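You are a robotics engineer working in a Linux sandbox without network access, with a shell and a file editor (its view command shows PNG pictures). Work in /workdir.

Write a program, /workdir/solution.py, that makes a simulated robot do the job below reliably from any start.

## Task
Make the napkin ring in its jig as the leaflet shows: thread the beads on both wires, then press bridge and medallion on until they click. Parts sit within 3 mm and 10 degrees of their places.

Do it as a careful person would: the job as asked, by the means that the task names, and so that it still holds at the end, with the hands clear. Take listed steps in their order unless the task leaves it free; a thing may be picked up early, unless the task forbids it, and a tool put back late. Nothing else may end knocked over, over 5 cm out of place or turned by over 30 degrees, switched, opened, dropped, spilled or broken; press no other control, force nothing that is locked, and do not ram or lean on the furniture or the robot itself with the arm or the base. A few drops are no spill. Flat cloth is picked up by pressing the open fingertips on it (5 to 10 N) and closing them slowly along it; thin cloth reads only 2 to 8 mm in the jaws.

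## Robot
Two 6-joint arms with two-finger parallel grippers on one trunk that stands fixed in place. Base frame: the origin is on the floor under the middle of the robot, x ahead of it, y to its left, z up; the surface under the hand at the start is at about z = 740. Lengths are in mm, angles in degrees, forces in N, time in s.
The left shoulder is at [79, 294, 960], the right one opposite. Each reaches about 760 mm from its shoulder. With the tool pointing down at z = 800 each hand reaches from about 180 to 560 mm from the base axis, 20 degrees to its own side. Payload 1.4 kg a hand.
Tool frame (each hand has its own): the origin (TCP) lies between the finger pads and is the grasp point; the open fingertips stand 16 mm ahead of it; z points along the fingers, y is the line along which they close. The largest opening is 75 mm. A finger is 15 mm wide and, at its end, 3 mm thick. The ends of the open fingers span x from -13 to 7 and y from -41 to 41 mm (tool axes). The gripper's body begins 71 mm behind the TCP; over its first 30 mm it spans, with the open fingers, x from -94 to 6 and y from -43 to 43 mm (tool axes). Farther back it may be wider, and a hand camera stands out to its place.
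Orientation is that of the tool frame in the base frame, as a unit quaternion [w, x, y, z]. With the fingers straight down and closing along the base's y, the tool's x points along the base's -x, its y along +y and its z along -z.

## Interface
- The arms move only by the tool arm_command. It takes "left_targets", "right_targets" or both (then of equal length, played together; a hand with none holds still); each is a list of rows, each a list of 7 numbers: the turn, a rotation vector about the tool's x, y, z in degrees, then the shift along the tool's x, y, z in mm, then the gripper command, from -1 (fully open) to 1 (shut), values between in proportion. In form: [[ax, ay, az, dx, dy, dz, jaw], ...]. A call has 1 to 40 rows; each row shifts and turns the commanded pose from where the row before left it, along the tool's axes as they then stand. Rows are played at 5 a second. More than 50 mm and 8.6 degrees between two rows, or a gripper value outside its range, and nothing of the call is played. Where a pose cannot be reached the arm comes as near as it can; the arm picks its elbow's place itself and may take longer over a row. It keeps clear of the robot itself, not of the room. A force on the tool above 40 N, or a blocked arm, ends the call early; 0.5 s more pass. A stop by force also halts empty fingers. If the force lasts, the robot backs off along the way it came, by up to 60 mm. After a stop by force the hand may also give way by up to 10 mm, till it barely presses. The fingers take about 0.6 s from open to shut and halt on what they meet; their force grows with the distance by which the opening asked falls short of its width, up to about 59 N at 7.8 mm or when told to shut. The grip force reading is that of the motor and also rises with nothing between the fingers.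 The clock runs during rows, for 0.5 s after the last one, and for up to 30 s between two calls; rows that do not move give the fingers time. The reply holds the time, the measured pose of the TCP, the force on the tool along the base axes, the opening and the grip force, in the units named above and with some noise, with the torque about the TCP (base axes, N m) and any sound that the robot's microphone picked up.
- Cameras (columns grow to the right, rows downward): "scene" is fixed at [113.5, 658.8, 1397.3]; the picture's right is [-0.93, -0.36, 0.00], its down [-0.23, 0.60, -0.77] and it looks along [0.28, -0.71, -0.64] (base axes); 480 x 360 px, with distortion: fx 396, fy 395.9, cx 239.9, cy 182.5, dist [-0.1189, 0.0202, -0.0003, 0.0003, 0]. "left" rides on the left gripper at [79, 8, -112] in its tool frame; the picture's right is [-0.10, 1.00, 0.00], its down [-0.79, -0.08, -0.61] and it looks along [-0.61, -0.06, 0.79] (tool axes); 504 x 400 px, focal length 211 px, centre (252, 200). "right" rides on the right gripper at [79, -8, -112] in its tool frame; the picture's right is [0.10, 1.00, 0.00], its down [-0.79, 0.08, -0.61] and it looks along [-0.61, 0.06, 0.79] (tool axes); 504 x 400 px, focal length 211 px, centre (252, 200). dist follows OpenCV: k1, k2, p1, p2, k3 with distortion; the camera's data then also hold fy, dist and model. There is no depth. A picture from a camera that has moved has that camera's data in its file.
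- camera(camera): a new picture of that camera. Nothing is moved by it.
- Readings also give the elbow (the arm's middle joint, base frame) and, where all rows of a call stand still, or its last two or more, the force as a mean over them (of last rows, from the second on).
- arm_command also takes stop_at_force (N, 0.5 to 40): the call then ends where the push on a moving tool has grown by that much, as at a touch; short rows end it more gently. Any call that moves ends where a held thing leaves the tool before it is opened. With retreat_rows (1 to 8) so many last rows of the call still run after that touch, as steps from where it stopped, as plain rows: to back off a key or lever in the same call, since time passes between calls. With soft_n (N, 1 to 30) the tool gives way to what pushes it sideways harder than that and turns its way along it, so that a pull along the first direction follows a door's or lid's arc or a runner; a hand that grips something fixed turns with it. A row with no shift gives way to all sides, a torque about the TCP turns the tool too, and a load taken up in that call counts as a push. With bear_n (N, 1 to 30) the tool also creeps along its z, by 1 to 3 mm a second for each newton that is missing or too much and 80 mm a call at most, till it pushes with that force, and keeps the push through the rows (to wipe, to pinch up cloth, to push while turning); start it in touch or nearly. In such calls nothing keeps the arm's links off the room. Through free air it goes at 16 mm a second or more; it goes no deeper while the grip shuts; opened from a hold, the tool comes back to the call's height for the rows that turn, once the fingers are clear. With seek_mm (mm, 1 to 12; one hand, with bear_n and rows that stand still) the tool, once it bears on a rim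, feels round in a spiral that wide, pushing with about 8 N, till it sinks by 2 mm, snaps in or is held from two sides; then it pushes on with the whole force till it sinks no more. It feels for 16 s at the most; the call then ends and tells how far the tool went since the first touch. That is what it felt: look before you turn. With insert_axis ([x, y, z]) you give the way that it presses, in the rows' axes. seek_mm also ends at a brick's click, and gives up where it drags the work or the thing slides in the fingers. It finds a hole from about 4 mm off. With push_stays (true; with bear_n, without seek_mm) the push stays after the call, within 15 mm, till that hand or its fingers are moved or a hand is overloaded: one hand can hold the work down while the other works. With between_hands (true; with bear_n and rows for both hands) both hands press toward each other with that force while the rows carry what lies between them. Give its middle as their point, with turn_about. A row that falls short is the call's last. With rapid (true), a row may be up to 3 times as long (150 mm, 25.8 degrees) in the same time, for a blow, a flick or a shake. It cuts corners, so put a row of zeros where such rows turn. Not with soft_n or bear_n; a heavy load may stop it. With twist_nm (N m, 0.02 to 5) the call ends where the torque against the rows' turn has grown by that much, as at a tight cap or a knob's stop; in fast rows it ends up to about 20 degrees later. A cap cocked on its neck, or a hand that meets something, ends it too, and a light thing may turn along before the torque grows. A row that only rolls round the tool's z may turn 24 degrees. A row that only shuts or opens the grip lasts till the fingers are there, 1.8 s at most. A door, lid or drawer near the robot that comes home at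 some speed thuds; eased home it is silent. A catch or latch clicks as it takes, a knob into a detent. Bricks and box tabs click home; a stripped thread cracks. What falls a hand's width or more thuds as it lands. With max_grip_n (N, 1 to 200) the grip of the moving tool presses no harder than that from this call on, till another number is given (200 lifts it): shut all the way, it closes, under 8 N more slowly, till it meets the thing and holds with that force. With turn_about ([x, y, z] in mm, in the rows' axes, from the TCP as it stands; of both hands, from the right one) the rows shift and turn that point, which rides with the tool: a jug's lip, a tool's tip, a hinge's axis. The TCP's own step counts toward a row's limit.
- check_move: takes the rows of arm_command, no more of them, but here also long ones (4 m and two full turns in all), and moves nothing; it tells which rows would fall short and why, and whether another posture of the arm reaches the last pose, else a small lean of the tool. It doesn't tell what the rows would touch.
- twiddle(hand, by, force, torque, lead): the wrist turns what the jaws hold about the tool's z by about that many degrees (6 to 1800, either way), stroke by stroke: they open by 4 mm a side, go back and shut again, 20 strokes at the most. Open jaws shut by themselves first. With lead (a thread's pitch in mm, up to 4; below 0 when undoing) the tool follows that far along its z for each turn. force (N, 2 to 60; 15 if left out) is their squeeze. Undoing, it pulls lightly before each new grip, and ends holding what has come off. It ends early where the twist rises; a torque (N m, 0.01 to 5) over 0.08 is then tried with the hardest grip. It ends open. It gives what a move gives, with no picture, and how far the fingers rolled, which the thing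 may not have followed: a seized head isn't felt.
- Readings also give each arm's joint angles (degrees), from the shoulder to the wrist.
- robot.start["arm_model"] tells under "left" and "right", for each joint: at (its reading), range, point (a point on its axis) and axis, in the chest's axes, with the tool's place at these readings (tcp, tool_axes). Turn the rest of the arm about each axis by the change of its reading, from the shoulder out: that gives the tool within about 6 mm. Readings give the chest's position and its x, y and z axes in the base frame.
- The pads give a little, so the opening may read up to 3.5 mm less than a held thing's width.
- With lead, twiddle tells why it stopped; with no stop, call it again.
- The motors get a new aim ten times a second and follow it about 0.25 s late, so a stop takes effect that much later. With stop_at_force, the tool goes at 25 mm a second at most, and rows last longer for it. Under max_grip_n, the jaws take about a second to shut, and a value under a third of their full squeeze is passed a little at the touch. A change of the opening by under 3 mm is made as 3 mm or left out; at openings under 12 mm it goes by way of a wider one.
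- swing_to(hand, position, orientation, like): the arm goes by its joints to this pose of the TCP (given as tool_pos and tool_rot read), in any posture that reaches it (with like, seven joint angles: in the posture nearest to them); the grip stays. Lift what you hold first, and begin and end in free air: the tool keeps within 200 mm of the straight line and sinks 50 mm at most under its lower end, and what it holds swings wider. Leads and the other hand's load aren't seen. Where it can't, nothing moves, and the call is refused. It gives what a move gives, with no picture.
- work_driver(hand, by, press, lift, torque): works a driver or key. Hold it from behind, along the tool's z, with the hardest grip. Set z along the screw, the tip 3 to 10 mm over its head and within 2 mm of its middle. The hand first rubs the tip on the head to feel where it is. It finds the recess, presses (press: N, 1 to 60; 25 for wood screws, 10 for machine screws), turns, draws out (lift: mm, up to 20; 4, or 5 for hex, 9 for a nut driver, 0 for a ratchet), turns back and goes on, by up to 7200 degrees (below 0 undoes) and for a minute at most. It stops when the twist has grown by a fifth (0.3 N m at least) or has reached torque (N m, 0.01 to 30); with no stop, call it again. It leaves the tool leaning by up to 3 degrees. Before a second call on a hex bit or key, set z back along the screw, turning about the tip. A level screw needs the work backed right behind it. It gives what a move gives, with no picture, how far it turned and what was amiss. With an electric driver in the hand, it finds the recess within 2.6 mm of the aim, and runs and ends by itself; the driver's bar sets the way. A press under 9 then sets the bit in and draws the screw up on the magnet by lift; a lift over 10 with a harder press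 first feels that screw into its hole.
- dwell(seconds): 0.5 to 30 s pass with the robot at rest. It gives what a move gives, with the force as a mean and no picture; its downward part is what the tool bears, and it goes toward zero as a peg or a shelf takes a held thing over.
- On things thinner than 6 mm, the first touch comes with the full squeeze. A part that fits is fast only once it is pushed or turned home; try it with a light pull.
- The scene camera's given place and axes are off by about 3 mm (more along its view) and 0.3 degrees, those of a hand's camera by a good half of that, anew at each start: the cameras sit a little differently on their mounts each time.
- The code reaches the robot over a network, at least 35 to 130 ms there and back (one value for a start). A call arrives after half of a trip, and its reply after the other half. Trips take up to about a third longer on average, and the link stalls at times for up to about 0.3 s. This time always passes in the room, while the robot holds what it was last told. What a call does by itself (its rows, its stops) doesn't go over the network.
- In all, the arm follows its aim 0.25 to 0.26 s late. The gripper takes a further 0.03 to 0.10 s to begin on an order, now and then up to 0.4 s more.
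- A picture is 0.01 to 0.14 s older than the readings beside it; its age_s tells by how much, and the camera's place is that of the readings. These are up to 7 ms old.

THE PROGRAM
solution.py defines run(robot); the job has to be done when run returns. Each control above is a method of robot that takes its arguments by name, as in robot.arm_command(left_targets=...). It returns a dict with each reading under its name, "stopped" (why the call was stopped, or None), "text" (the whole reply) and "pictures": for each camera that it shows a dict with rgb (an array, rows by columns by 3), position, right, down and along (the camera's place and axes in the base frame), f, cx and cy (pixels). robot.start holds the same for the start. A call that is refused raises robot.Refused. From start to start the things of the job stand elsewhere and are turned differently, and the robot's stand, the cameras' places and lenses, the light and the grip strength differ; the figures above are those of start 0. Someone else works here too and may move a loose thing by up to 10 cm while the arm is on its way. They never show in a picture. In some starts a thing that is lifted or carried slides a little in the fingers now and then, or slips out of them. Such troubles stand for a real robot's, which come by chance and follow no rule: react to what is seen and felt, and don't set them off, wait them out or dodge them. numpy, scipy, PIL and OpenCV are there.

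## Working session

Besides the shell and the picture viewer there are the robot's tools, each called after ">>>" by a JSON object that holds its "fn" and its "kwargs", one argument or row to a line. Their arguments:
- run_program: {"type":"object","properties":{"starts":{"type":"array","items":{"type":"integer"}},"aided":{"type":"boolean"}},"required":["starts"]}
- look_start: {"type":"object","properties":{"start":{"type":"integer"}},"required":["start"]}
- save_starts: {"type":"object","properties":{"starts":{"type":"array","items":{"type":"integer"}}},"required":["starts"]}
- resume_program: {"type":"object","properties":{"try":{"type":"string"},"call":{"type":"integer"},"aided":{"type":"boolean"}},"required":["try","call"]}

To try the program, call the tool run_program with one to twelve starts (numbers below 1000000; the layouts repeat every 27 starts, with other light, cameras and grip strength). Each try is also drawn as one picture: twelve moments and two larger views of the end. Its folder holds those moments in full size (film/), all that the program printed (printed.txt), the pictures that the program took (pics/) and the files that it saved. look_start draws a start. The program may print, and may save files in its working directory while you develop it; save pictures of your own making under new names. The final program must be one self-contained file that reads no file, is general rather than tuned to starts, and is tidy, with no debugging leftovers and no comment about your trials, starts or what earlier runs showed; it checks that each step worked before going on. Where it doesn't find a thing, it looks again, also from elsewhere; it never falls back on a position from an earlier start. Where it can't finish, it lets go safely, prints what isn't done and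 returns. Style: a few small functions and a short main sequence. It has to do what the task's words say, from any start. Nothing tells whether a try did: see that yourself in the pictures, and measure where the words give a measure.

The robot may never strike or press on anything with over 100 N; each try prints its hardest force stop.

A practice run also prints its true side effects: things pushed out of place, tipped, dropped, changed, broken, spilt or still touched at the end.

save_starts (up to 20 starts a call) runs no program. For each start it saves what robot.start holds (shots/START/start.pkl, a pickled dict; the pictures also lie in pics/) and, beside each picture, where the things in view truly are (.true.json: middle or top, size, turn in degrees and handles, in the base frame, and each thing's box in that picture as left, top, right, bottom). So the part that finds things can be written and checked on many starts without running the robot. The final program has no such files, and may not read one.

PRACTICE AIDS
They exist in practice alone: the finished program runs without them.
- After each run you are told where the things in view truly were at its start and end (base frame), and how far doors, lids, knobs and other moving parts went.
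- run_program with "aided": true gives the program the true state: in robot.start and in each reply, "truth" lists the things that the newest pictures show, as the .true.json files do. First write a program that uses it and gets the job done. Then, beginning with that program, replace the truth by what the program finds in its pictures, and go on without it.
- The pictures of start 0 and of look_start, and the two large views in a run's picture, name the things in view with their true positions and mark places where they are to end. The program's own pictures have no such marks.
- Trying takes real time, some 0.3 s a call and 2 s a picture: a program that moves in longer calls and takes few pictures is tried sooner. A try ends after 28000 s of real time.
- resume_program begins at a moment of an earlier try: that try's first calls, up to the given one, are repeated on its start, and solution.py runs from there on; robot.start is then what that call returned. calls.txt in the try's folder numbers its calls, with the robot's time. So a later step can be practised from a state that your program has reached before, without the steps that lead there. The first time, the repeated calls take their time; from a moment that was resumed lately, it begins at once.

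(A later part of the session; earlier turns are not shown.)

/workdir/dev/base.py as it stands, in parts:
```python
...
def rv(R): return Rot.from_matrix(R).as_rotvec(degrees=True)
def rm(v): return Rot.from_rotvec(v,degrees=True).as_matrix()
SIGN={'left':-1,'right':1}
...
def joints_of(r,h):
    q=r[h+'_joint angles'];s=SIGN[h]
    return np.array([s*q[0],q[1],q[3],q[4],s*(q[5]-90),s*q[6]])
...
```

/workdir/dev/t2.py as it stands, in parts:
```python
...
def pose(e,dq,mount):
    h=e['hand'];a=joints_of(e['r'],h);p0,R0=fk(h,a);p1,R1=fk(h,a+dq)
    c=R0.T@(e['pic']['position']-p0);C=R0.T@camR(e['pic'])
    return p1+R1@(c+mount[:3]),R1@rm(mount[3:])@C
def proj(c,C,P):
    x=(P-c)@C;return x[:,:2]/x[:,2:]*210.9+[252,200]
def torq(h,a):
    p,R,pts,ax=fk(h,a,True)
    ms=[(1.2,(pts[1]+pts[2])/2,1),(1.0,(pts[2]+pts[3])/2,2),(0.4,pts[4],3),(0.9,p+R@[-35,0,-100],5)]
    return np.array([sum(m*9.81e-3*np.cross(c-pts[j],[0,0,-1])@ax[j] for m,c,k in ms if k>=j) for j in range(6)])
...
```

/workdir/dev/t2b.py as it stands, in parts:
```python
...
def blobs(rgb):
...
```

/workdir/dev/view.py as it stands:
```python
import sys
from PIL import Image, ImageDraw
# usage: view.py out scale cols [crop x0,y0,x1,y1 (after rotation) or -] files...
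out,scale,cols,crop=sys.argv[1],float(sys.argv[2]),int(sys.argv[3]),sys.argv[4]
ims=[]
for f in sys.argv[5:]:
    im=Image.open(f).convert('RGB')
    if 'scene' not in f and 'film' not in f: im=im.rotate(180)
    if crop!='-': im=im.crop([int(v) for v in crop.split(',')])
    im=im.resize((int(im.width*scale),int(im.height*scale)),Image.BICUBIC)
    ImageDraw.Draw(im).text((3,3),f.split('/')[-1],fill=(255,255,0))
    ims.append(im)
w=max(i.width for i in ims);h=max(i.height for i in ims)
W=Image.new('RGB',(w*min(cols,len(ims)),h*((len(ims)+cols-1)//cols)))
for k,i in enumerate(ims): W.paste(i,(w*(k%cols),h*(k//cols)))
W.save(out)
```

```bash
cd /workdir; ls runs/006_start0/pics/*.png | tr '\n' ' '; F=$(ls runs/006_start0/pics/*.png | grep -v 000_); python3 dev/view.py v/a.png 2.4 3 140,170,364,380 $(echo $F | cut -d' ' -f1-6);  python3 dev/view.py v/b.png 2.4 3 140,170,364,380 $(echo $F | cut -d' ' -f7-11); python3 dev/view.py v/c.png 1.1 3 - $(echo $F | cut -d' ' -f12-)
```

```text
runs/006_start0/pics/000_left.png runs/006_start0/pics/000_right.png runs/006_start0/pics/000_scene.png runs/006_start0/pics/009_left.png runs/006_start0/pics/013_left.png runs/006_start0/pics/018_left.png runs/006_start0/pics/024_left.png runs/006_start0/pics/028_left.png runs/006_start0/pics/033_left.png runs/006_start0/pics/041_right.png runs/006_start0/pics/046_right.png runs/006_start0/pics/052_right.png runs/006_start0/pics/057_right.png runs/006_start0/pics/062_right.png runs/006_start0/pics/069_right.png runs/006_start0/pics/071_right.png runs/006_start0/pics/072_left.png runs/006_start0/pics/075_right.png runs/006_start0/pics/078_right.png runs/006_start0/pics/079_left.png 
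```

View /workdir/v/a.png

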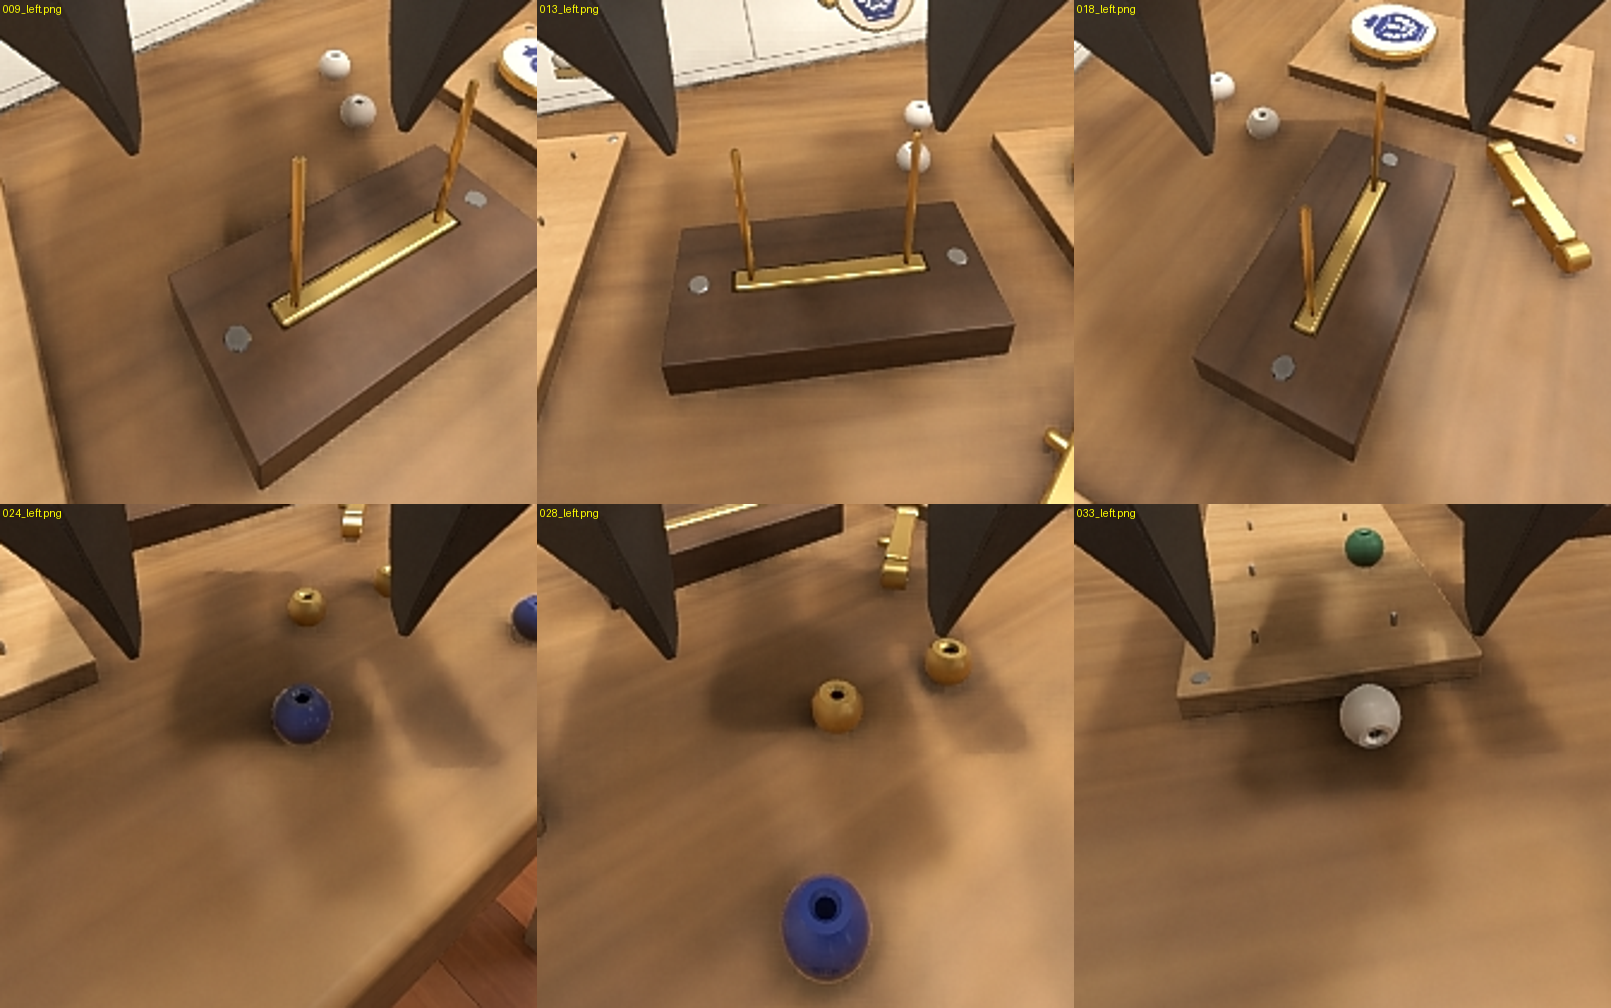

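View /workdir/v/b.png

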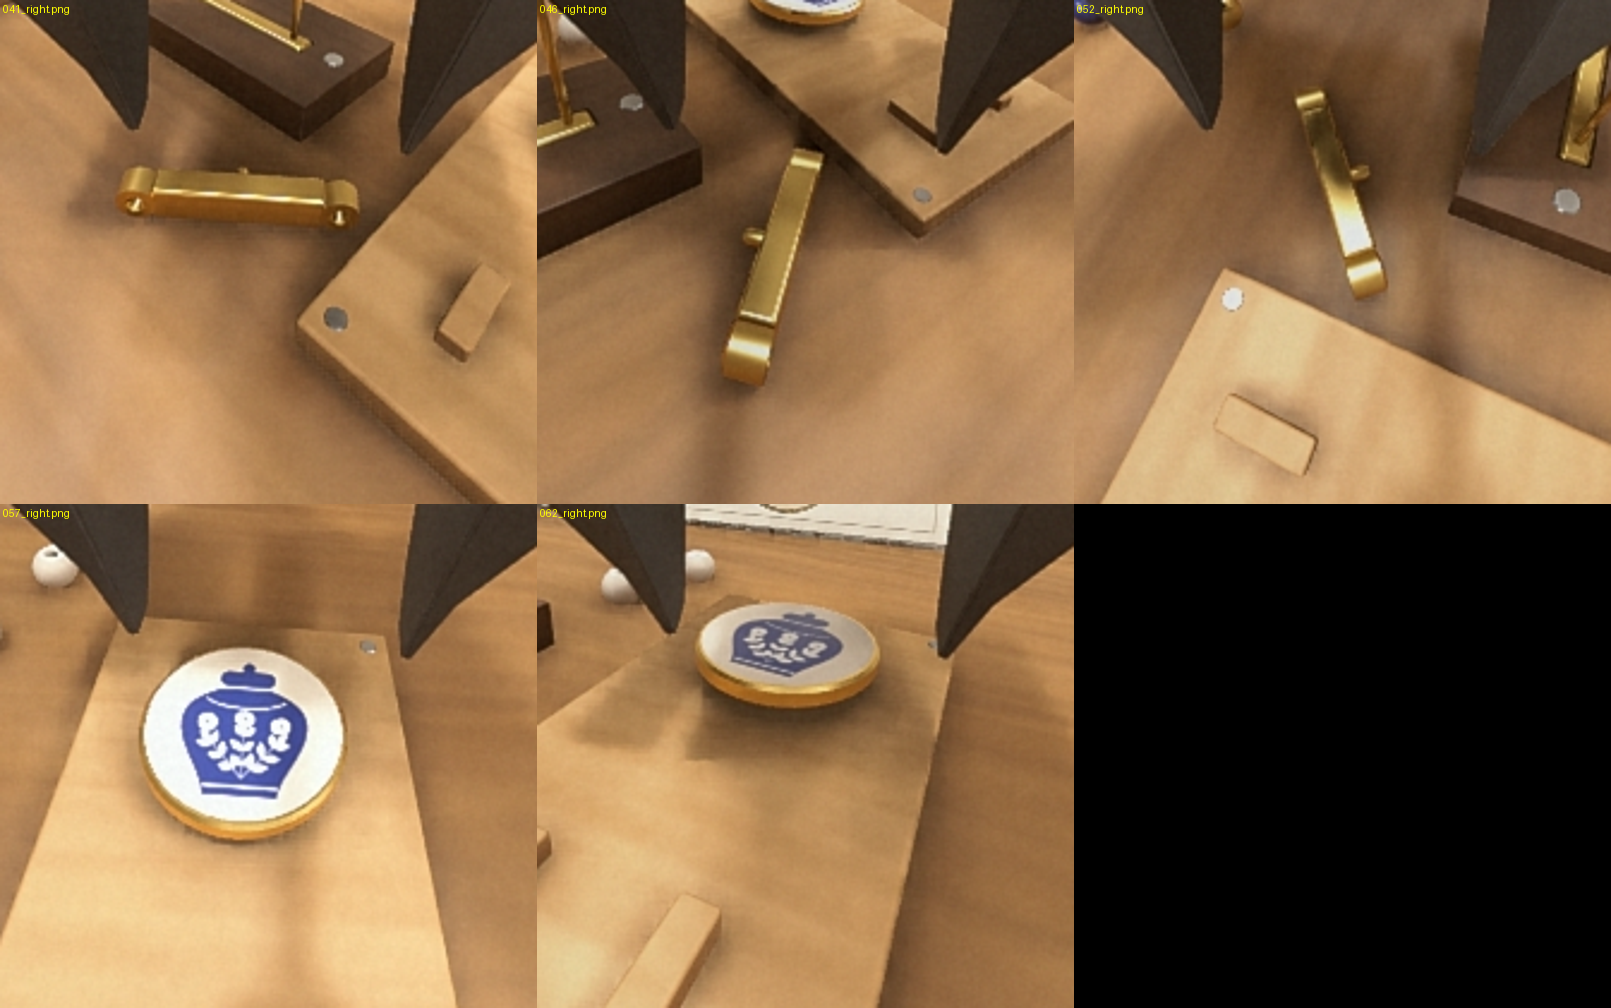

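View /workdir/v/c.png

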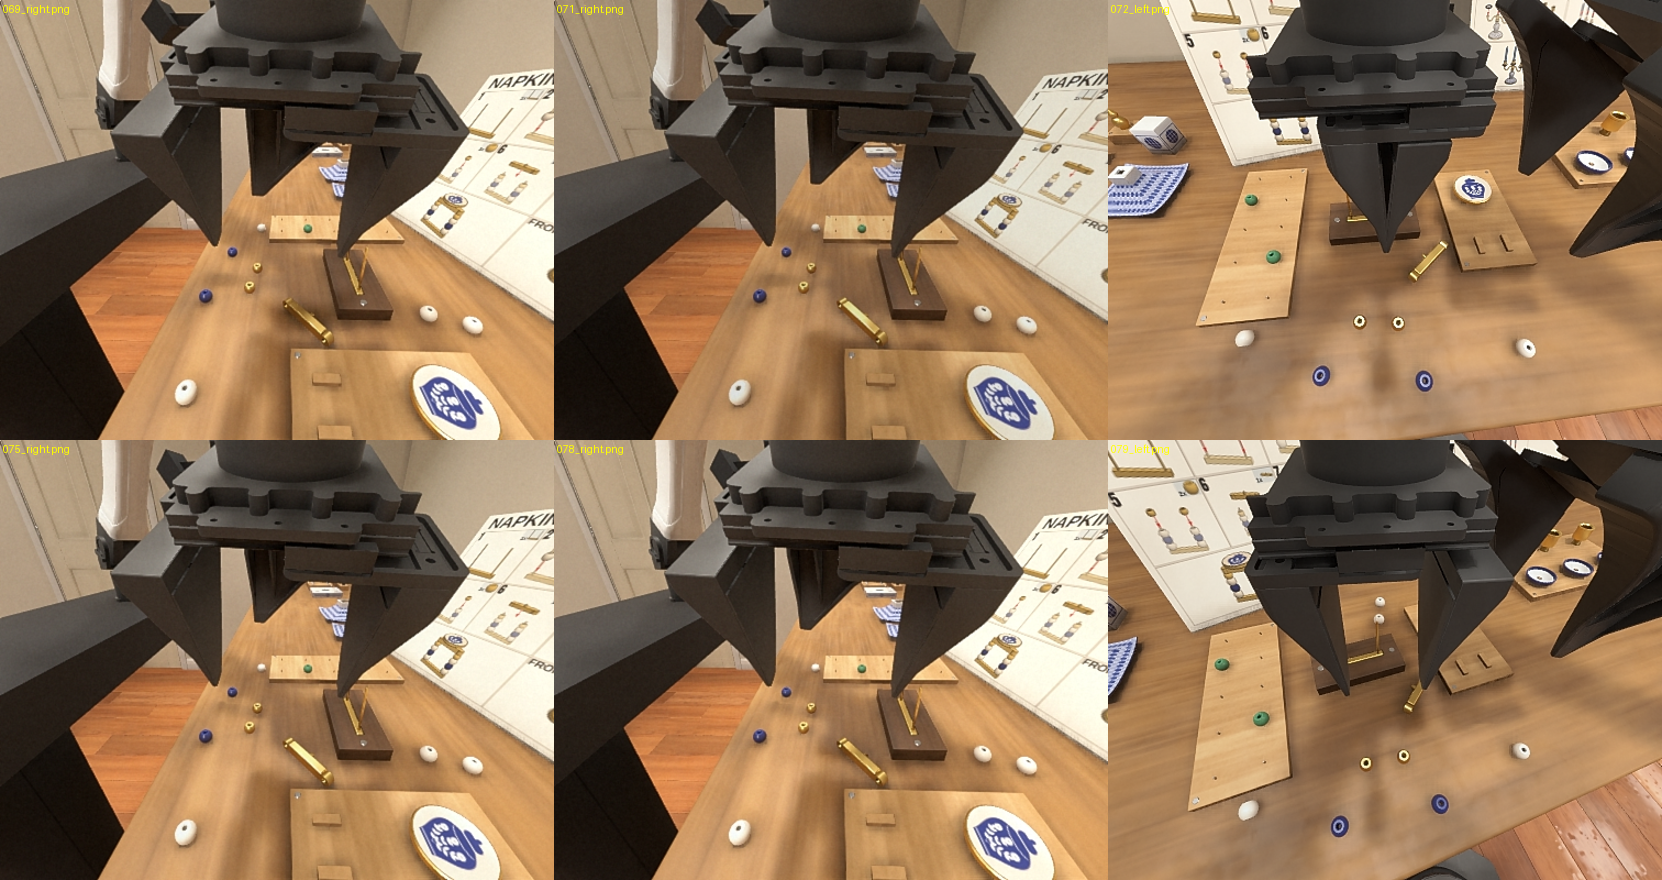

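```bash
cd /workdir
cat > dev/t5.py <<'EOF'
import sys; sys.path.insert(0,'dev')
from base import *
fs=['runs/006_start0/pics/009_left.png','runs/006_start0/pics/046_right.png']
import glob
fs+= [sorted(glob.glob(f'runs/005_start{s}/pics/*_{h}.png'))[k] for s,h,k in [(7,'left',3),(11,'right',5)]]
rows=[]
for f in fs:
    im=cv2.imread(f)[::-1,::-1][150:,60:440];L=np.log(cv2.GaussianBlur(im.astype(np.float32),(0,0),.6)+6)
    B,G,R=L.transpose(2,0,1);gb=G-B;rg=R-G
    gb-=np.median(gb);rg-=np.median(rg)
    g=lambda x:cv2.cvtColor(np.clip(x*255,0,255).astype(np.uint8),cv2.COLOR_GRAY2BGR)
    rows.append(np.hstack([im,g(.5+gb*.8),g(.5+rg*2),g(.3+(gb-1.4*rg)*1.2)]))
cv2.imwrite('v/a.png',np.vstack(rows))
EOF
python3 dev/t5.py
```

```text
(no output)
```

View /workdir/v/a.png

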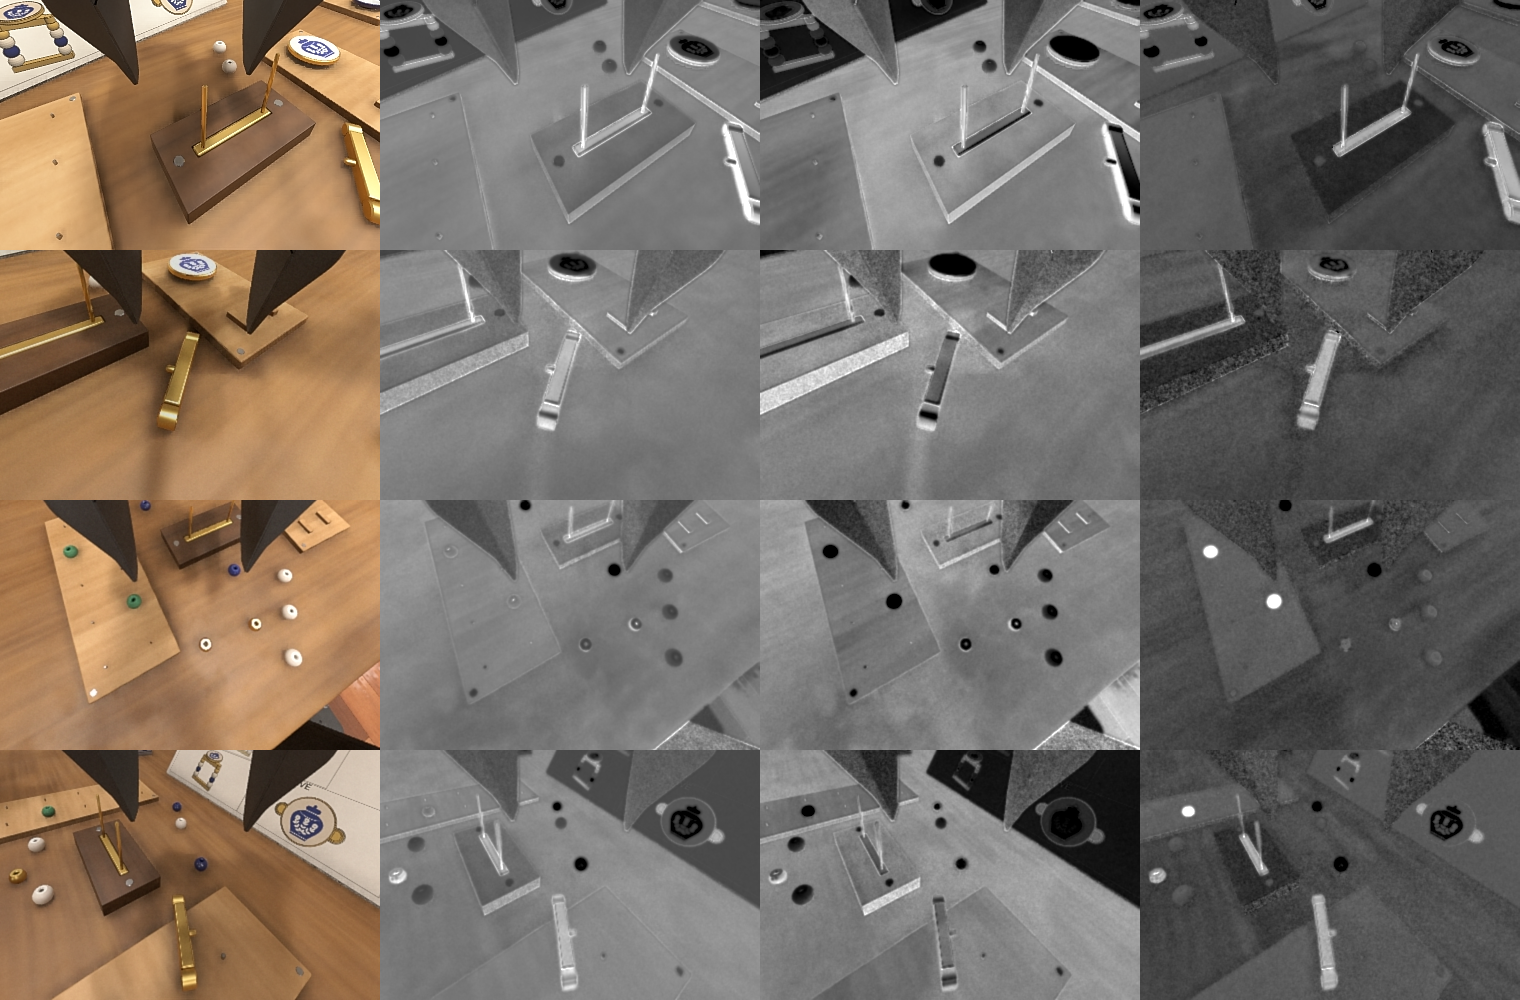

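```bash
cd /workdir; cat > dev/t6.py <<'EOF'
import sys; sys.path.insert(0,'dev')
from t2 import *
L=pickle.load(open(f'runs/005_start0/log.pkl','rb'))
X={'left':np.array([0.89,2.62,-2.93,1.7,1.,.73,-1.41,.33,-.05,.03,-.2,-.03,0,-.12,.36,.51,-.93,3.08]),'right':np.array([-0.58,.79,-1.21,3.59,2.57,2.2,-4.83,-.74,4.77,.04,.56,.03,0,.03,-.15,1.64,.07,-3.81])}
S=3
xs=np.arange(140,-140,-1/S);ys=np.arange(220,-220,-1/S)
Y,Xg=np.meshgrid(ys,xs);Z=np.where(abs(Y)<80,756,750);P=np.stack([Xg+475,Y+50,Z],-1).reshape(-1,3)
ims=[]
for e in L:
    h=e['hand'];x=X[h];c,C=pose(e,x[:6]+x[12:18]*torq(h,joints_of(e['r'],h)),x[6:12])
    u=(proj(c,C,P)-.5).reshape(*Y.shape,2).astype(np.float32)
    im=cv2.remap(e['pic']['rgb'],u[...,0],u[...,1],cv2.INTER_LINEAR).astype(np.float16)
    im[(u[...,1]>165)|(u[...,1]<0)|(u[...,0]<0)|(u[...,0]>503)|(((P-c)@C)[:,2]<0).reshape(Y.shape)]=np.nan;ims.append(im)
o=np.nan_to_num(np.concatenate([np.nanmedian(np.array([i[k:k+60] for i in ims],np.float32),0) for k in range(0,840,60)])).astype(np.uint8)[...,::-1].copy()
for v in range(-220,221,20): cv2.putText(o,str(v),(int((220-v)*S),12),0,.35,(0,255,255));o[:,min(int((220-v)*S),1319)][::6]=255
for v in range(-140,141,20): cv2.putText(o,str(v),(0,int((140-v)*S)),0,.35,(0,255,255));o[min(int((140-v)*S),839)][::6]=255
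cv2.imwrite('v/a.png',o)
EOF
python3 dev/t6.py 2>/dev/null
```

```text
(no output)
```

View /workdir/v/a.png

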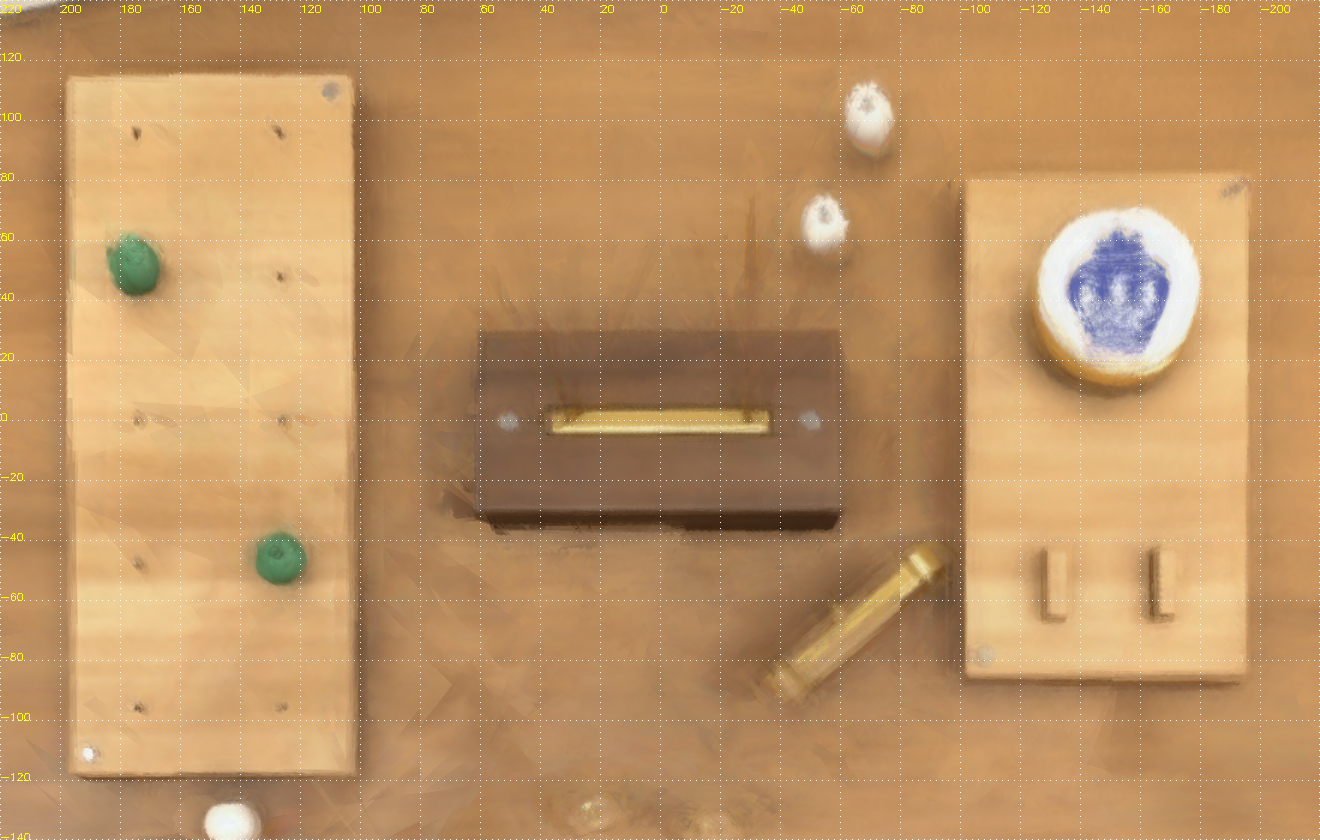

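```bash
cd /workdir; cat > dev/edge.py <<'EOF'
import sys; sys.path.insert(0,'dev')
from t2 import *
F=210.9;CC=np.array([251.5,199.5])
def pj(c,C,P):
    x=(P-c)@C;return x[...,:2]/x[...,2:]*F+CC
def sample(img,u): return cv2.remap(img,u[...,0].astype(np.float32),u[...,1].astype(np.float32),cv2.INTER_LINEAR,borderMode=cv2.BORDER_REPLICATE)
def seg(a,b,step=4):
    a,b=np.array(a,float),np.array(b,float);n=max(2,int(np.linalg.norm(b-a)/step));t=(np.arange(n)[:,None]+.5)/n
    return a+(b-a)*t,np.tile((b-a)/np.linalg.norm(b-a),(n,1))
# params: jig hx,hy,h ; left hx,y0,y1 ; right hx,y0,y1 ; board h; bar hx,hy,z; wire y, wire top
D0=np.array([30,60,16, 118,102,198, 85,-197,-103, 10, 4.5,37,16.5, 30,79.])
def model(D,c,cnt=None):
    out=[]
    def add(a,b,n,kind,sg,key):
        P,T=seg(a,b) if cnt is None or key not in cnt else (lambda t:(np.array(a,float)+(np.array(b,float)-a)*t,np.tile((np.array(b,float)-a)/np.linalg.norm(np.array(b,float)-a),(len(t),1))))((np.arange(cnt[key])[:,None]+.5)/cnt[key])
        if cnt is not None: cnt[key]=len(P)
        out.append(np.c_[P,T,np.tile([*n,kind,sg],(len(P),1))])
    for bi,(x0,x1,y0,y1,h) in enumerate([(-D[0],D[0],-D[1],D[1],D[2]),(-D[3],D[3],D[4],D[5],D[9]),(-D[6],D[6],D[7],D[8],D[9])]):
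        for ei,(a,b,n) in enumerate([((x0,y0),(x0,y1),(-1,0)),((x1,y0),(x1,y1),(1,0)),((x0,y0),(x1,y0),(0,-1)),((x0,y1),(x1,y1),(0,1))]):
            near=(c[:2]-a)@n
            if bi==0:
                if near<0: add((*a,h),(*b,h),(*n,0),0,1,(bi,ei,0))
                elif near*h/np.linalg.norm(c-(*a,0))**2*F>3:
                    add((*a,0),(*b,0),(*n,0),1,1,(bi,ei,1));add((*a,h),(*b,h),(*n,0),2,-1,(bi,ei,2))
            else: add((*a,h),(*b,h),(*n,0),3 if near<0 else 4,-1,(bi,ei,0))
    for s in (-1,1):
        add((s*D[10],-D[11]+2,D[12]),(s*D[10],D[11]-2,D[12]),(s,0,0),5,-1,('bar',s))
        add((0,s*D[13],22),(0,s*D[13],D[14]-3),(0,1,0) if abs(c[0])>abs(c[1]-s*30) else (1,0,0),6,0,('w',s))
    return np.concatenate(out)
def feats(rgb):
    f=rgb.astype(np.float32);L=np.log(cv2.GaussianBlur(f,(0,0),.6)+8)
    lum=cv2.GaussianBlur(f[...,0]+f[...,1],(0,0),.6);gb=L[...,1]-L[...,2]
    own=np.zeros(lum.shape,np.uint8);own[205:]=1;own[160:205,150:203]=1;own[155:205,300:360]=1
    return lum,gb,own
def find(ft,c,C,M,reach):
    lum,gb,own=ft;P,T,N=M[:,:3],M[:,3:6],M[:,6:9];u=pj(c,C,P);t=pj(c,C,P+T)-u;t/=np.linalg.norm(t,axis=1)[:,None];n=t[:,::-1]*[1,-1]
    n*=np.sign(np.sum((pj(c,C,P+N)-u)*n,1))[:,None]
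    s=np.arange(-reach-3,reach+3.01,.5);U=u[:,None]+n[:,None]*s[:,None]
    pl=sum(sample(lum,U+k*t[:,None]) for k in (-1.5,0,1.5))/3;pg=sum(sample(gb,U+k*t[:,None]) for k in (-1.5,0,1.5))/3
    g=(pl[:,8:-4]-pl[:,4:-8])*M[:,10:11]/(pl[:,6:-6].mean(1)[:,None]+20)
    w=M[:,9]==6;g[w]=(pg[:,5:-7]+pg[:,6:-6]+pg[:,7:-5])[w]/3-(pg[:,12:]+pg[:,:-12])[w]/2
    k=g[:,1:-1].argmax(1)+1;i=np.arange(len(k));a,b,d=g[i,k-1],g[i,k],g[i,k+1]
    off=s[6:-6][k]+.5*np.clip((a-d)/(2*(a-2*b+d)-1e-9),-1,1)
    ok=(b>.05)&(b>=a)&(b>=d)&(((P-c)@C)[:,2]>20)&(u>3).all(1)&(u<[500,396]).all(1)&(sample(own,u[None])[0]==0)
    return u+n*off[:,None],n,ok,b
def moved(c,C,x): return c+x[:3],rm(x[3:6])@C
def pnp(ft,c,C,D,reaches=(12,8,5,3,2.5)):
    for reach in reaches:
        M=model(D,c);U,n,ok,b=find(ft,c,C,M,reach);M,U,n=M[ok],U[ok],n[ok]
        f=least_squares(lambda x:np.r_[np.sum((pj(*moved(c,C,x),M[:,:3])-U)*n,1),x[:3]*.03,x[3:]*.1],np.zeros(6),loss='cauchy',f_scale=max(.3,reach/8))
        c,C=moved(c,C,f.x)
    return c,C,f.fun[:-6],M
EOF
cat > dev/t7.py <<'EOF'
from edge import *
X={(0,'left'):[0.89,2.62,-2.93,1.7,1.,.73,-1.41,.33,-.05,.03,-.2,-.03,0,-.12,.36,.51,-.93,3.08],(0,'right'):[-0.58,.79,-1.21,3.59,2.57,2.2,-4.83,-.74,4.77,.04,.56,.03,0,.03,-.15,1.64,.07,-3.81],
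(7,'left'):[1.25,4.37,-4.97,3.86,0.37,-0.7,-0.07,0.54,-0.53,0.28,-0.04,-0.03,0.,-0.22,0.49,0.45,-2.12,9.76],(7,'right'):[0.69,-2.05,1.98,-1.39,0.74,1.69,5.48,4.63,1.01,0.6,-0.56,-0.07,-0.,0.15,-0.33,0.66,1.59,9.99],
(11,'left'):[0.86,-4.76,4.49,-2.79,2.75,-0.24,-0.05,-0.06,6.08,0.28,-0.31,0.,0.,0.27,-0.26,0.76,4.36,-6.49],(11,'right'):[-0.1,-2.96,0.15,-2.57,-2.07,-1.64,1.67,1.66,7.39,0.91,-0.13,-0.06,-0.,0.15,0.36,0.15,3.3,0.83]}
J={0:[475,50,740],7:[475,100,740],11:[475,0,740]};E=[]
for s in J:
    for e in pickle.load(open(f'runs/005_start{s}/log.pkl','rb')):
        h=e['hand'];x=np.array(X[s,h]);c,C=pose(e,x[:6]+x[12:18]*torq(h,joints_of(e['r'],h)),x[6:12]);e['s']=s;e['ft']=feats(e['pic']['rgb'])
        e['c'],e['C'],r,M=pnp(e['ft'],c-J[s],C,D0)
        if (np.abs(r)<.7).sum()>110 and (M[:,9]<3).sum()>25: E.append(e)
print(len(E));D=D0.copy()
for it in range(3):
    H=np.zeros((15,15));G=np.zeros(15);RR=[]
    for e in E:
        e['c'],e['C'],r,M=pnp(e['ft'],e['c'],e['C'],D,(2.5,));c,C=e['c'],e['C'];cnt={};M=model(D,c,cnt);U,n,ok,b=find(e['ft'],c,C,M,2.5)
        def res(x):
            M2=model(D+x[6:],c,cnt)
            return np.sum((pj(*moved(c,C,x),M2[:,:3])-U)*n,1)[ok] if len(M2)==len(M) else None
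        r=res(np.zeros(21));cols=[res(np.eye(21)[k]*1e-4) for k in range(21)]
        if any(k is None for k in cols): continue
        w=1/np.sqrt(1+(r/.3)**2);A=((np.array(cols)-r)/1e-4).T*w[:,None];Q=np.linalg.qr(A[:,:6])[0];B=A[:,6:]-Q@(Q.T@A[:,6:]);H+=B.T@B;G+=B.T@(r*w);RR.append(np.c_[r,M[ok,9],b[ok]])
    W=np.eye(15)*1;W[3,3]=W[4,4]=W[8,8]=30;D=D-np.linalg.solve(H+W,G+W@(D-D0));print(D)
RR=np.concatenate(RR)
for k in range(7): m=RR[:,1]==k;print(k,m.sum(),np.median(RR[m,0]).round(2),np.median(np.abs(RR[m,0])).round(2),np.median(RR[m,2]).round(2))
for e in E: del e['ft']
pickle.dump((E,D),open('dev/E.pkl','wb'))
T=[]
for e in E[::len(E)//4][:4]:
    im=cv2.resize(e['pic']['rgb'][:230,:,::-1],None,fx=1.6,fy=1.6,interpolation=cv2.INTER_CUBIC)
    for u in pj(e['c'],e['C'],model(D,e['c'])[:,:3]): cv2.circle(im,tuple(np.clip((u+.5)*1.6-.5,-9,999).round().astype(int)),0,(0,255,0),-1)
    T.append(im[::-1,::-1])
cv2.imwrite('v/a.png',np.vstack([np.hstack(T[:2]),np.hstack(T[2:])]))
EOF
cd dev; ln -sfn ../runs runs; ln -sfn . dev; ln -sfn ../v v; time python3 t7.py
```

```text
118
[  30.06   60.04   16.05  118.01  102.21  198.14   84.93 -198.03 -102.72    8.63    4.12   37.     15.81   30.     79.  ]
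[  30.08   60.05   16.06  117.99  102.28  198.18   84.9  -198.2  -102.65    8.38    4.03   37.     15.69   30.01   79.  ]
[  30.09   60.06   16.06  117.99  102.3   198.19   84.89 -198.25 -102.64    8.31    3.98   37.     15.64   30.01   79.  ]
0 3899 -0.03 0.1 0.2
1 2888 0.02 0.06 0.63
2 2799 0.0 0.06 0.53
3 8415 -0.0 0.06 0.28
4 6613 -0.02 0.06 0.52
5 3036 0.01 0.18 0.58
6 1955 0.01 0.13 0.26
real	0m11.539s
user	0m11.304s
sys	0m0.391s
```

View /workdir/v/a.png

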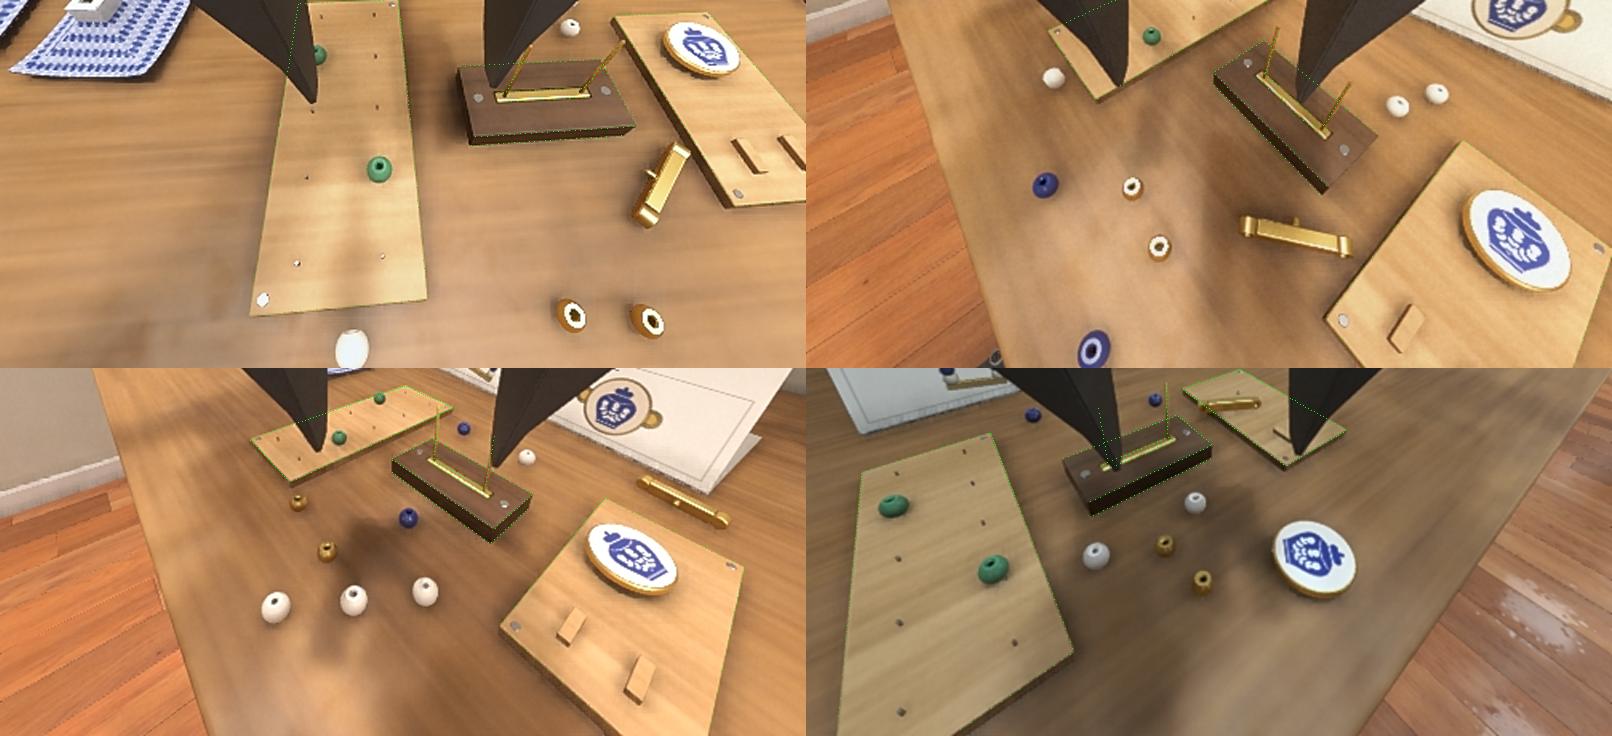

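```bash
cd /workdir/dev; cat > t8.py <<'EOF'
from edge import *
exec(open('t2b.py').read().split('for s in [0,7,11]')[0].split('from t2 import *')[1])
E,D=pickle.load(open('E.pkl','rb'));J={0:[475,50,740],7:[475,100,740],11:[475,0,740]}
for s in J:
    Es=[e for e in E if e['s']==s];B=[blobs(e['pic']['rgb'])-.5 for e in Es]
    th={tuple(t['centre']):t['name'] for e in Es for t in e['truth'] if 'bead' in t['name'] and 'gold' not in t['name']}
    for P,nm in th.items():
        P=np.array(P)-J[s];O=[]
        for e,b in zip(Es,B):
            if len(b):
                d=np.linalg.norm(b-pj(e['c'],e['C'],P),axis=1)
                if d.min()<4: O.append((e,b[d.argmin()]))
        if len(O)>8 and s==0:
            f=least_squares(lambda x:np.concatenate([pj(e['c'],e['C'],x)-u for e,u in O]),P,loss='cauchy',f_scale=.3);print(nm,P,f.x-P,len(O))
    for h in SIGN:
        Eh=[e for e in Es if e['hand']==h]
        for mode in range(4):
            def res(x):
                out=[]
                for e in Eh:
                    t=torq(h,joints_of(e['r'],h));dq=x[:6]+(x[18:24]*t if mode>0 else 0)+(x[24:30]*np.tanh(t/.03) if mode==2 else 0)
                    if mode==3:
                        a=joints_of(e['r'],h);dq=dq+x[24:30]*(a-[0,50,70,70,0,0])/50
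                    c,C=pose(e,dq,x[6:12]);c=rm(x[15:18])@(c-J[s])+x[12:15];C=rm(x[15:18])@C
                    tip=e['c']+e['C']@[0,0,170]
                    out.append(np.r_[c+C@[0,0,170]-tip,rv(C@e['C'].T)*3])
                return np.r_[np.concatenate(out),x[6:9]/1.3*.3,x[9:12]/.2*.3,x[:6]*.05,x[12:15]*.05,x[15:18]*.3,x[18:]*.1]
            f=least_squares(res,np.zeros(30),loss='soft_l1');r=f.fun[:6*len(Eh)].reshape(-1,6)
            print(s,h,mode,len(Eh),'rms',r.std(0)/[1,1,1,3,3,3],'dq',f.x[:6],'mnt',f.x[6:9],'base',f.x[12:18],*([f.x[18:24]] if mode else []),*([f.x[24:]] if mode>1 else []))
EOF
python3 t8.py
```

```text
white bead [-172. -142.    7.] [-0.96  0.82  2.83] 12
white bead [ 73. -55.   7.] [-0.33 -0.21  1.25] 36
blue bead [-189.  -34.    7.] [-0.79 -0.18  0.92] 20
blue bead [-175.   63.    7.] [-0.91 -0.07  0.68] 20
white bead [-135.  143.    8.] [-0.69  0.35  0.92] 15
white bead [112. -69.   7.] [-0.56 -0.6   0.99] 31
green bead [-48. 126.  17.] [-0.38  0.14  0.53] 22
green bead [ 48. 174.  17.] [-0.09  0.47  1.07] 18
0 left 0 21 rms [0.65 0.74 0.35 0.09 0.17 0.12] dq [0.78 0.31 0.03 1.71 1.33 0.17] mnt [-0.08  0.58 -2.05] base [ 6.16 -1.14 -2.36  0.41 -0.18 -0.47]
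0 left 1 21 rms [0.62 0.73 0.36 0.09 0.16 0.12] dq [ 0.8   0.9  -0.37  1.48  1.32  0.19] mnt [ 0.08  0.53 -0.51] base [ 5.69 -0.96  1.41  0.33 -0.25 -0.46] [ 0.   -0.03  0.07  0.25  0.38  0.06]
0 left 2 21 rms [0.48 0.66 0.36 0.08 0.19 0.1 ] dq [ 0.79  0.91 -0.06  1.55  1.35  0.23] mnt [ 0.06  0.5  -0.59] base [ 7.69 -2.24  4.56  0.07 -0.63 -0.42] [-0.   -0.01  0.02  0.06 -1.21  0.16] [-0.    0.23 -0.02  0.13  0.26  0.05]
0 left 3 21 rms [0.55 0.74 0.37 0.09 0.15 0.11] dq [ 0.83  0.36 -1.07  2.41  1.33  0.19] mnt [-0.14  0.53  0.06] base [ 5.92 -1.03 -1.92  0.32 -0.28 -0.47] [ 0.    0.02  0.08  0.29 -1.38  0.  ] [ 0.05  0.28  0.39  0.1  -0.87 -0.07]
0 right 0 18 rms [1.24 1.19 1.48 0.22 0.2  0.09] dq [-0.17  0.95 -0.75  4.01  2.38  3.4 ] mnt [-1.1   0.5  -0.19] base [ 9.86  4.26  0.28 -0.02 -0.56  0.7 ]
0 right 1 18 rms [0.93 0.99 1.33 0.16 0.16 0.09] dq [-0.18 -1.51  0.36  5.02  2.24  3.41] mnt [-1.08  0.59  0.7 ] base [11.36  4.98 -9.   -0.18 -0.51  0.73] [-0.    0.13 -0.33  1.18  0.21 -0.23]
0 right 2 18 rms [0.93 1.   1.32 0.15 0.15 0.09] dq [-0.18 -1.05  0.08  4.92  2.19  3.43] mnt [-1.    0.47  0.71] base [11.3   4.91 -8.02 -0.19 -0.53  0.74] [-0.    0.12 -0.27  0.83  0.19 -0.4 ] [ 0.   -0.26  0.02  0.12  0.01  0.02]
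0 right 3 18 rms [0.82 0.9  1.05 0.14 0.13 0.09] dq [-0.14  4.93 -4.77  3.78  2.3   3.35] mnt [-0.41  1.1   2.26] base [ 9.04  3.49  3.92 -0.01 -0.61  0.76] [-0.   -0.35  0.79  2.12  6.12 -3.52] [-0.13  2.75  0.96  1.92  2.68 -0.07]
7 left 0 19 rms [0.55 0.59 0.32 0.13 0.12 0.12] dq [ 0.69  0.84 -0.22  3.97  0.5  -1.79] mnt [ 1.85 -0.82 -4.05] base [15.62 -2.6  -1.48  0.08 -0.66 -0.7 ]
7 left 1 19 rms [0.54 0.58 0.29 0.09 0.11 0.12] dq [ 0.67  1.33 -0.93  3.63  0.49 -1.78] mnt [ 1.97 -0.82 -1.37] base [16.03 -2.81  4.5  -0.08 -0.89 -0.69] [-0.   -0.02  0.18  0.28  1.54 -1.89]
7 left 2 19 rms [0.45 0.57 0.27 0.07 0.12 0.11] dq [ 0.63  1.17 -0.64  3.57  0.54 -1.78] mnt [ 1.93 -0.62 -1.43] base [17.02 -3.21  6.18 -0.18 -1.07 -0.65] [ 0.   -0.01  0.18 -0.01 -0.55  0.36] [-0.    0.29 -0.16  0.14  0.21 -0.13]
7 left 3 19 rms [0.54 0.57 0.29 0.08 0.12 0.1 ] dq [ 0.74  2.07 -0.92  3.57  0.5  -1.77] mnt [ 1.94 -0.86 -0.71] base [16.6  -3.01  5.68 -0.08 -0.88 -0.67] [ 0.   -0.09  0.24  0.41 -0.78 -0.27] [ 0.13  0.4  -0.01  0.14 -1.05 -0.02]
7 right 0 19 rms [0.67 0.58 0.38 0.1  0.1  0.14] dq [ 0.6   0.81 -0.53 -2.05  0.82  1.61] mnt [ 3.34  1.01 -2.59] base [-6.73 -4.96  3.91 -0.14 -0.4  -0.24]
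7 right 1 19 rms [0.58 0.56 0.25 0.05 0.09 0.12] dq [ 0.54 -0.31 -0.88 -1.81  0.69  1.61] mnt [ 3.56  1.04 -0.5 ] base [-5.99 -4.5   2.39 -0.23 -0.54 -0.2 ] [0.   0.06 0.07 0.61 0.68 2.06]
7 right 2 19 rms [0.58 0.48 0.25 0.07 0.08 0.11] dq [ 0.57 -0.13 -0.53 -1.63  0.7   1.65] mnt [ 3.41  0.96 -0.4 ] base [-4.92 -3.56  4.58 -0.01 -0.75 -0.19] [ 0.    0.07  0.03  0.68 -0.44 -0.31] [-0.   -0.03 -0.13 -0.05  0.18  0.16]
7 right 3 19 rms [0.58 0.5  0.25 0.06 0.08 0.1 ] dq [ 0.73  0.94 -1.91 -2.04  0.7   1.6 ] mnt [ 3.35  1.05 -0.26] base [-7.84 -6.04  4.56 -0.33 -0.41 -0.21] [-0.   -0.02  0.25  0.78 -1.46 -2.21] [-0.22  0.43  0.34  0.57 -1.02 -0.16]
11 left 0 21 rms [0.52 0.56 0.59 0.11 0.11 0.09] dq [ 0.87  0.69  0.05 -2.52  2.93 -0.63] mnt [-1.19 -0.86 -2.12] base [-9.51  6.66  1.28  0.54 -0.49 -0.  ]
11 left 1 21 rms [0.51 0.55 0.56 0.07 0.12 0.08] dq [ 0.87  0.33 -0.27 -2.43  2.95 -0.6 ] mnt [-1.23 -0.92 -0.44] base [-9.3   6.41  2.11  0.46 -0.51  0.02] [-0.    0.02  0.08  0.26  0.81  0.59]
11 left 2 21 rms [0.42 0.53 0.55 0.06 0.14 0.07] dq [ 0.85  0.32 -0.16 -2.34  2.97 -0.64] mnt [-1.15 -0.93 -0.31] base [-8.13  5.73  3.79  0.31 -0.71  0.  ] [ 0.    0.03  0.07  0.04 -0.16  0.07] [ 0.    0.08 -0.04  0.1   0.15  0.07]
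11 left 3 21 rms [0.42 0.44 0.52 0.07 0.12 0.07] dq [ 0.91  2.35 -3.12 -1.58  2.97 -0.58] mnt [-1.48 -0.9   0.81] base [-9.57  6.59  1.69  0.39 -0.57  0.02] [ 0.   -0.14  0.55  0.48 -2.01  1.91] [ 0.04  1.52  0.75  0.7  -1.35  0.07]
11 right 0 20 rms [0.59 0.56 0.38 0.14 0.09 0.12] dq [-0.26  0.51  0.04 -3.27 -1.94 -1.88] mnt [ 0.82 -1.54  0.81] base [-9.72 -4.66  2.82 -0.66 -0.57 -0.34]
11 right 1 20 rms [0.54 0.59 0.32 0.1  0.08 0.12] dq [-0.3   0.08 -0.73 -3.22 -2.04 -1.92] mnt [ 0.59 -1.51  2.02] base [-8.9  -4.16  3.99 -0.59 -0.74 -0.34] [ 0.    0.03  0.21  0.09  0.71 -0.03]
11 right 2 20 rms [0.52 0.59 0.33 0.09 0.08 0.12] dq [-0.29  0.06 -0.56 -3.23 -2.04 -1.9 ] mnt [ 0.66 -1.51  1.93] base [-8.76 -4.13  4.02 -0.58 -0.76 -0.33] [ 0.    0.03  0.2   0.06 -0.06  0.13] [-0.    0.01 -0.14  0.03  0.1  -0.02]
11 right 3 20 rms [0.54 0.59 0.31 0.1  0.08 0.11] dq [-0.36  0.3  -1.14 -3.03 -2.04 -1.93] mnt [ 0.6  -1.54  2.15] base [-8.35 -3.86  2.85 -0.58 -0.77 -0.35] [ 0.   -0.01  0.3  -0.16  0.58 -0.33] [ 0.09  0.3  -0.01 -0.22 -0.05 -0.12]
```

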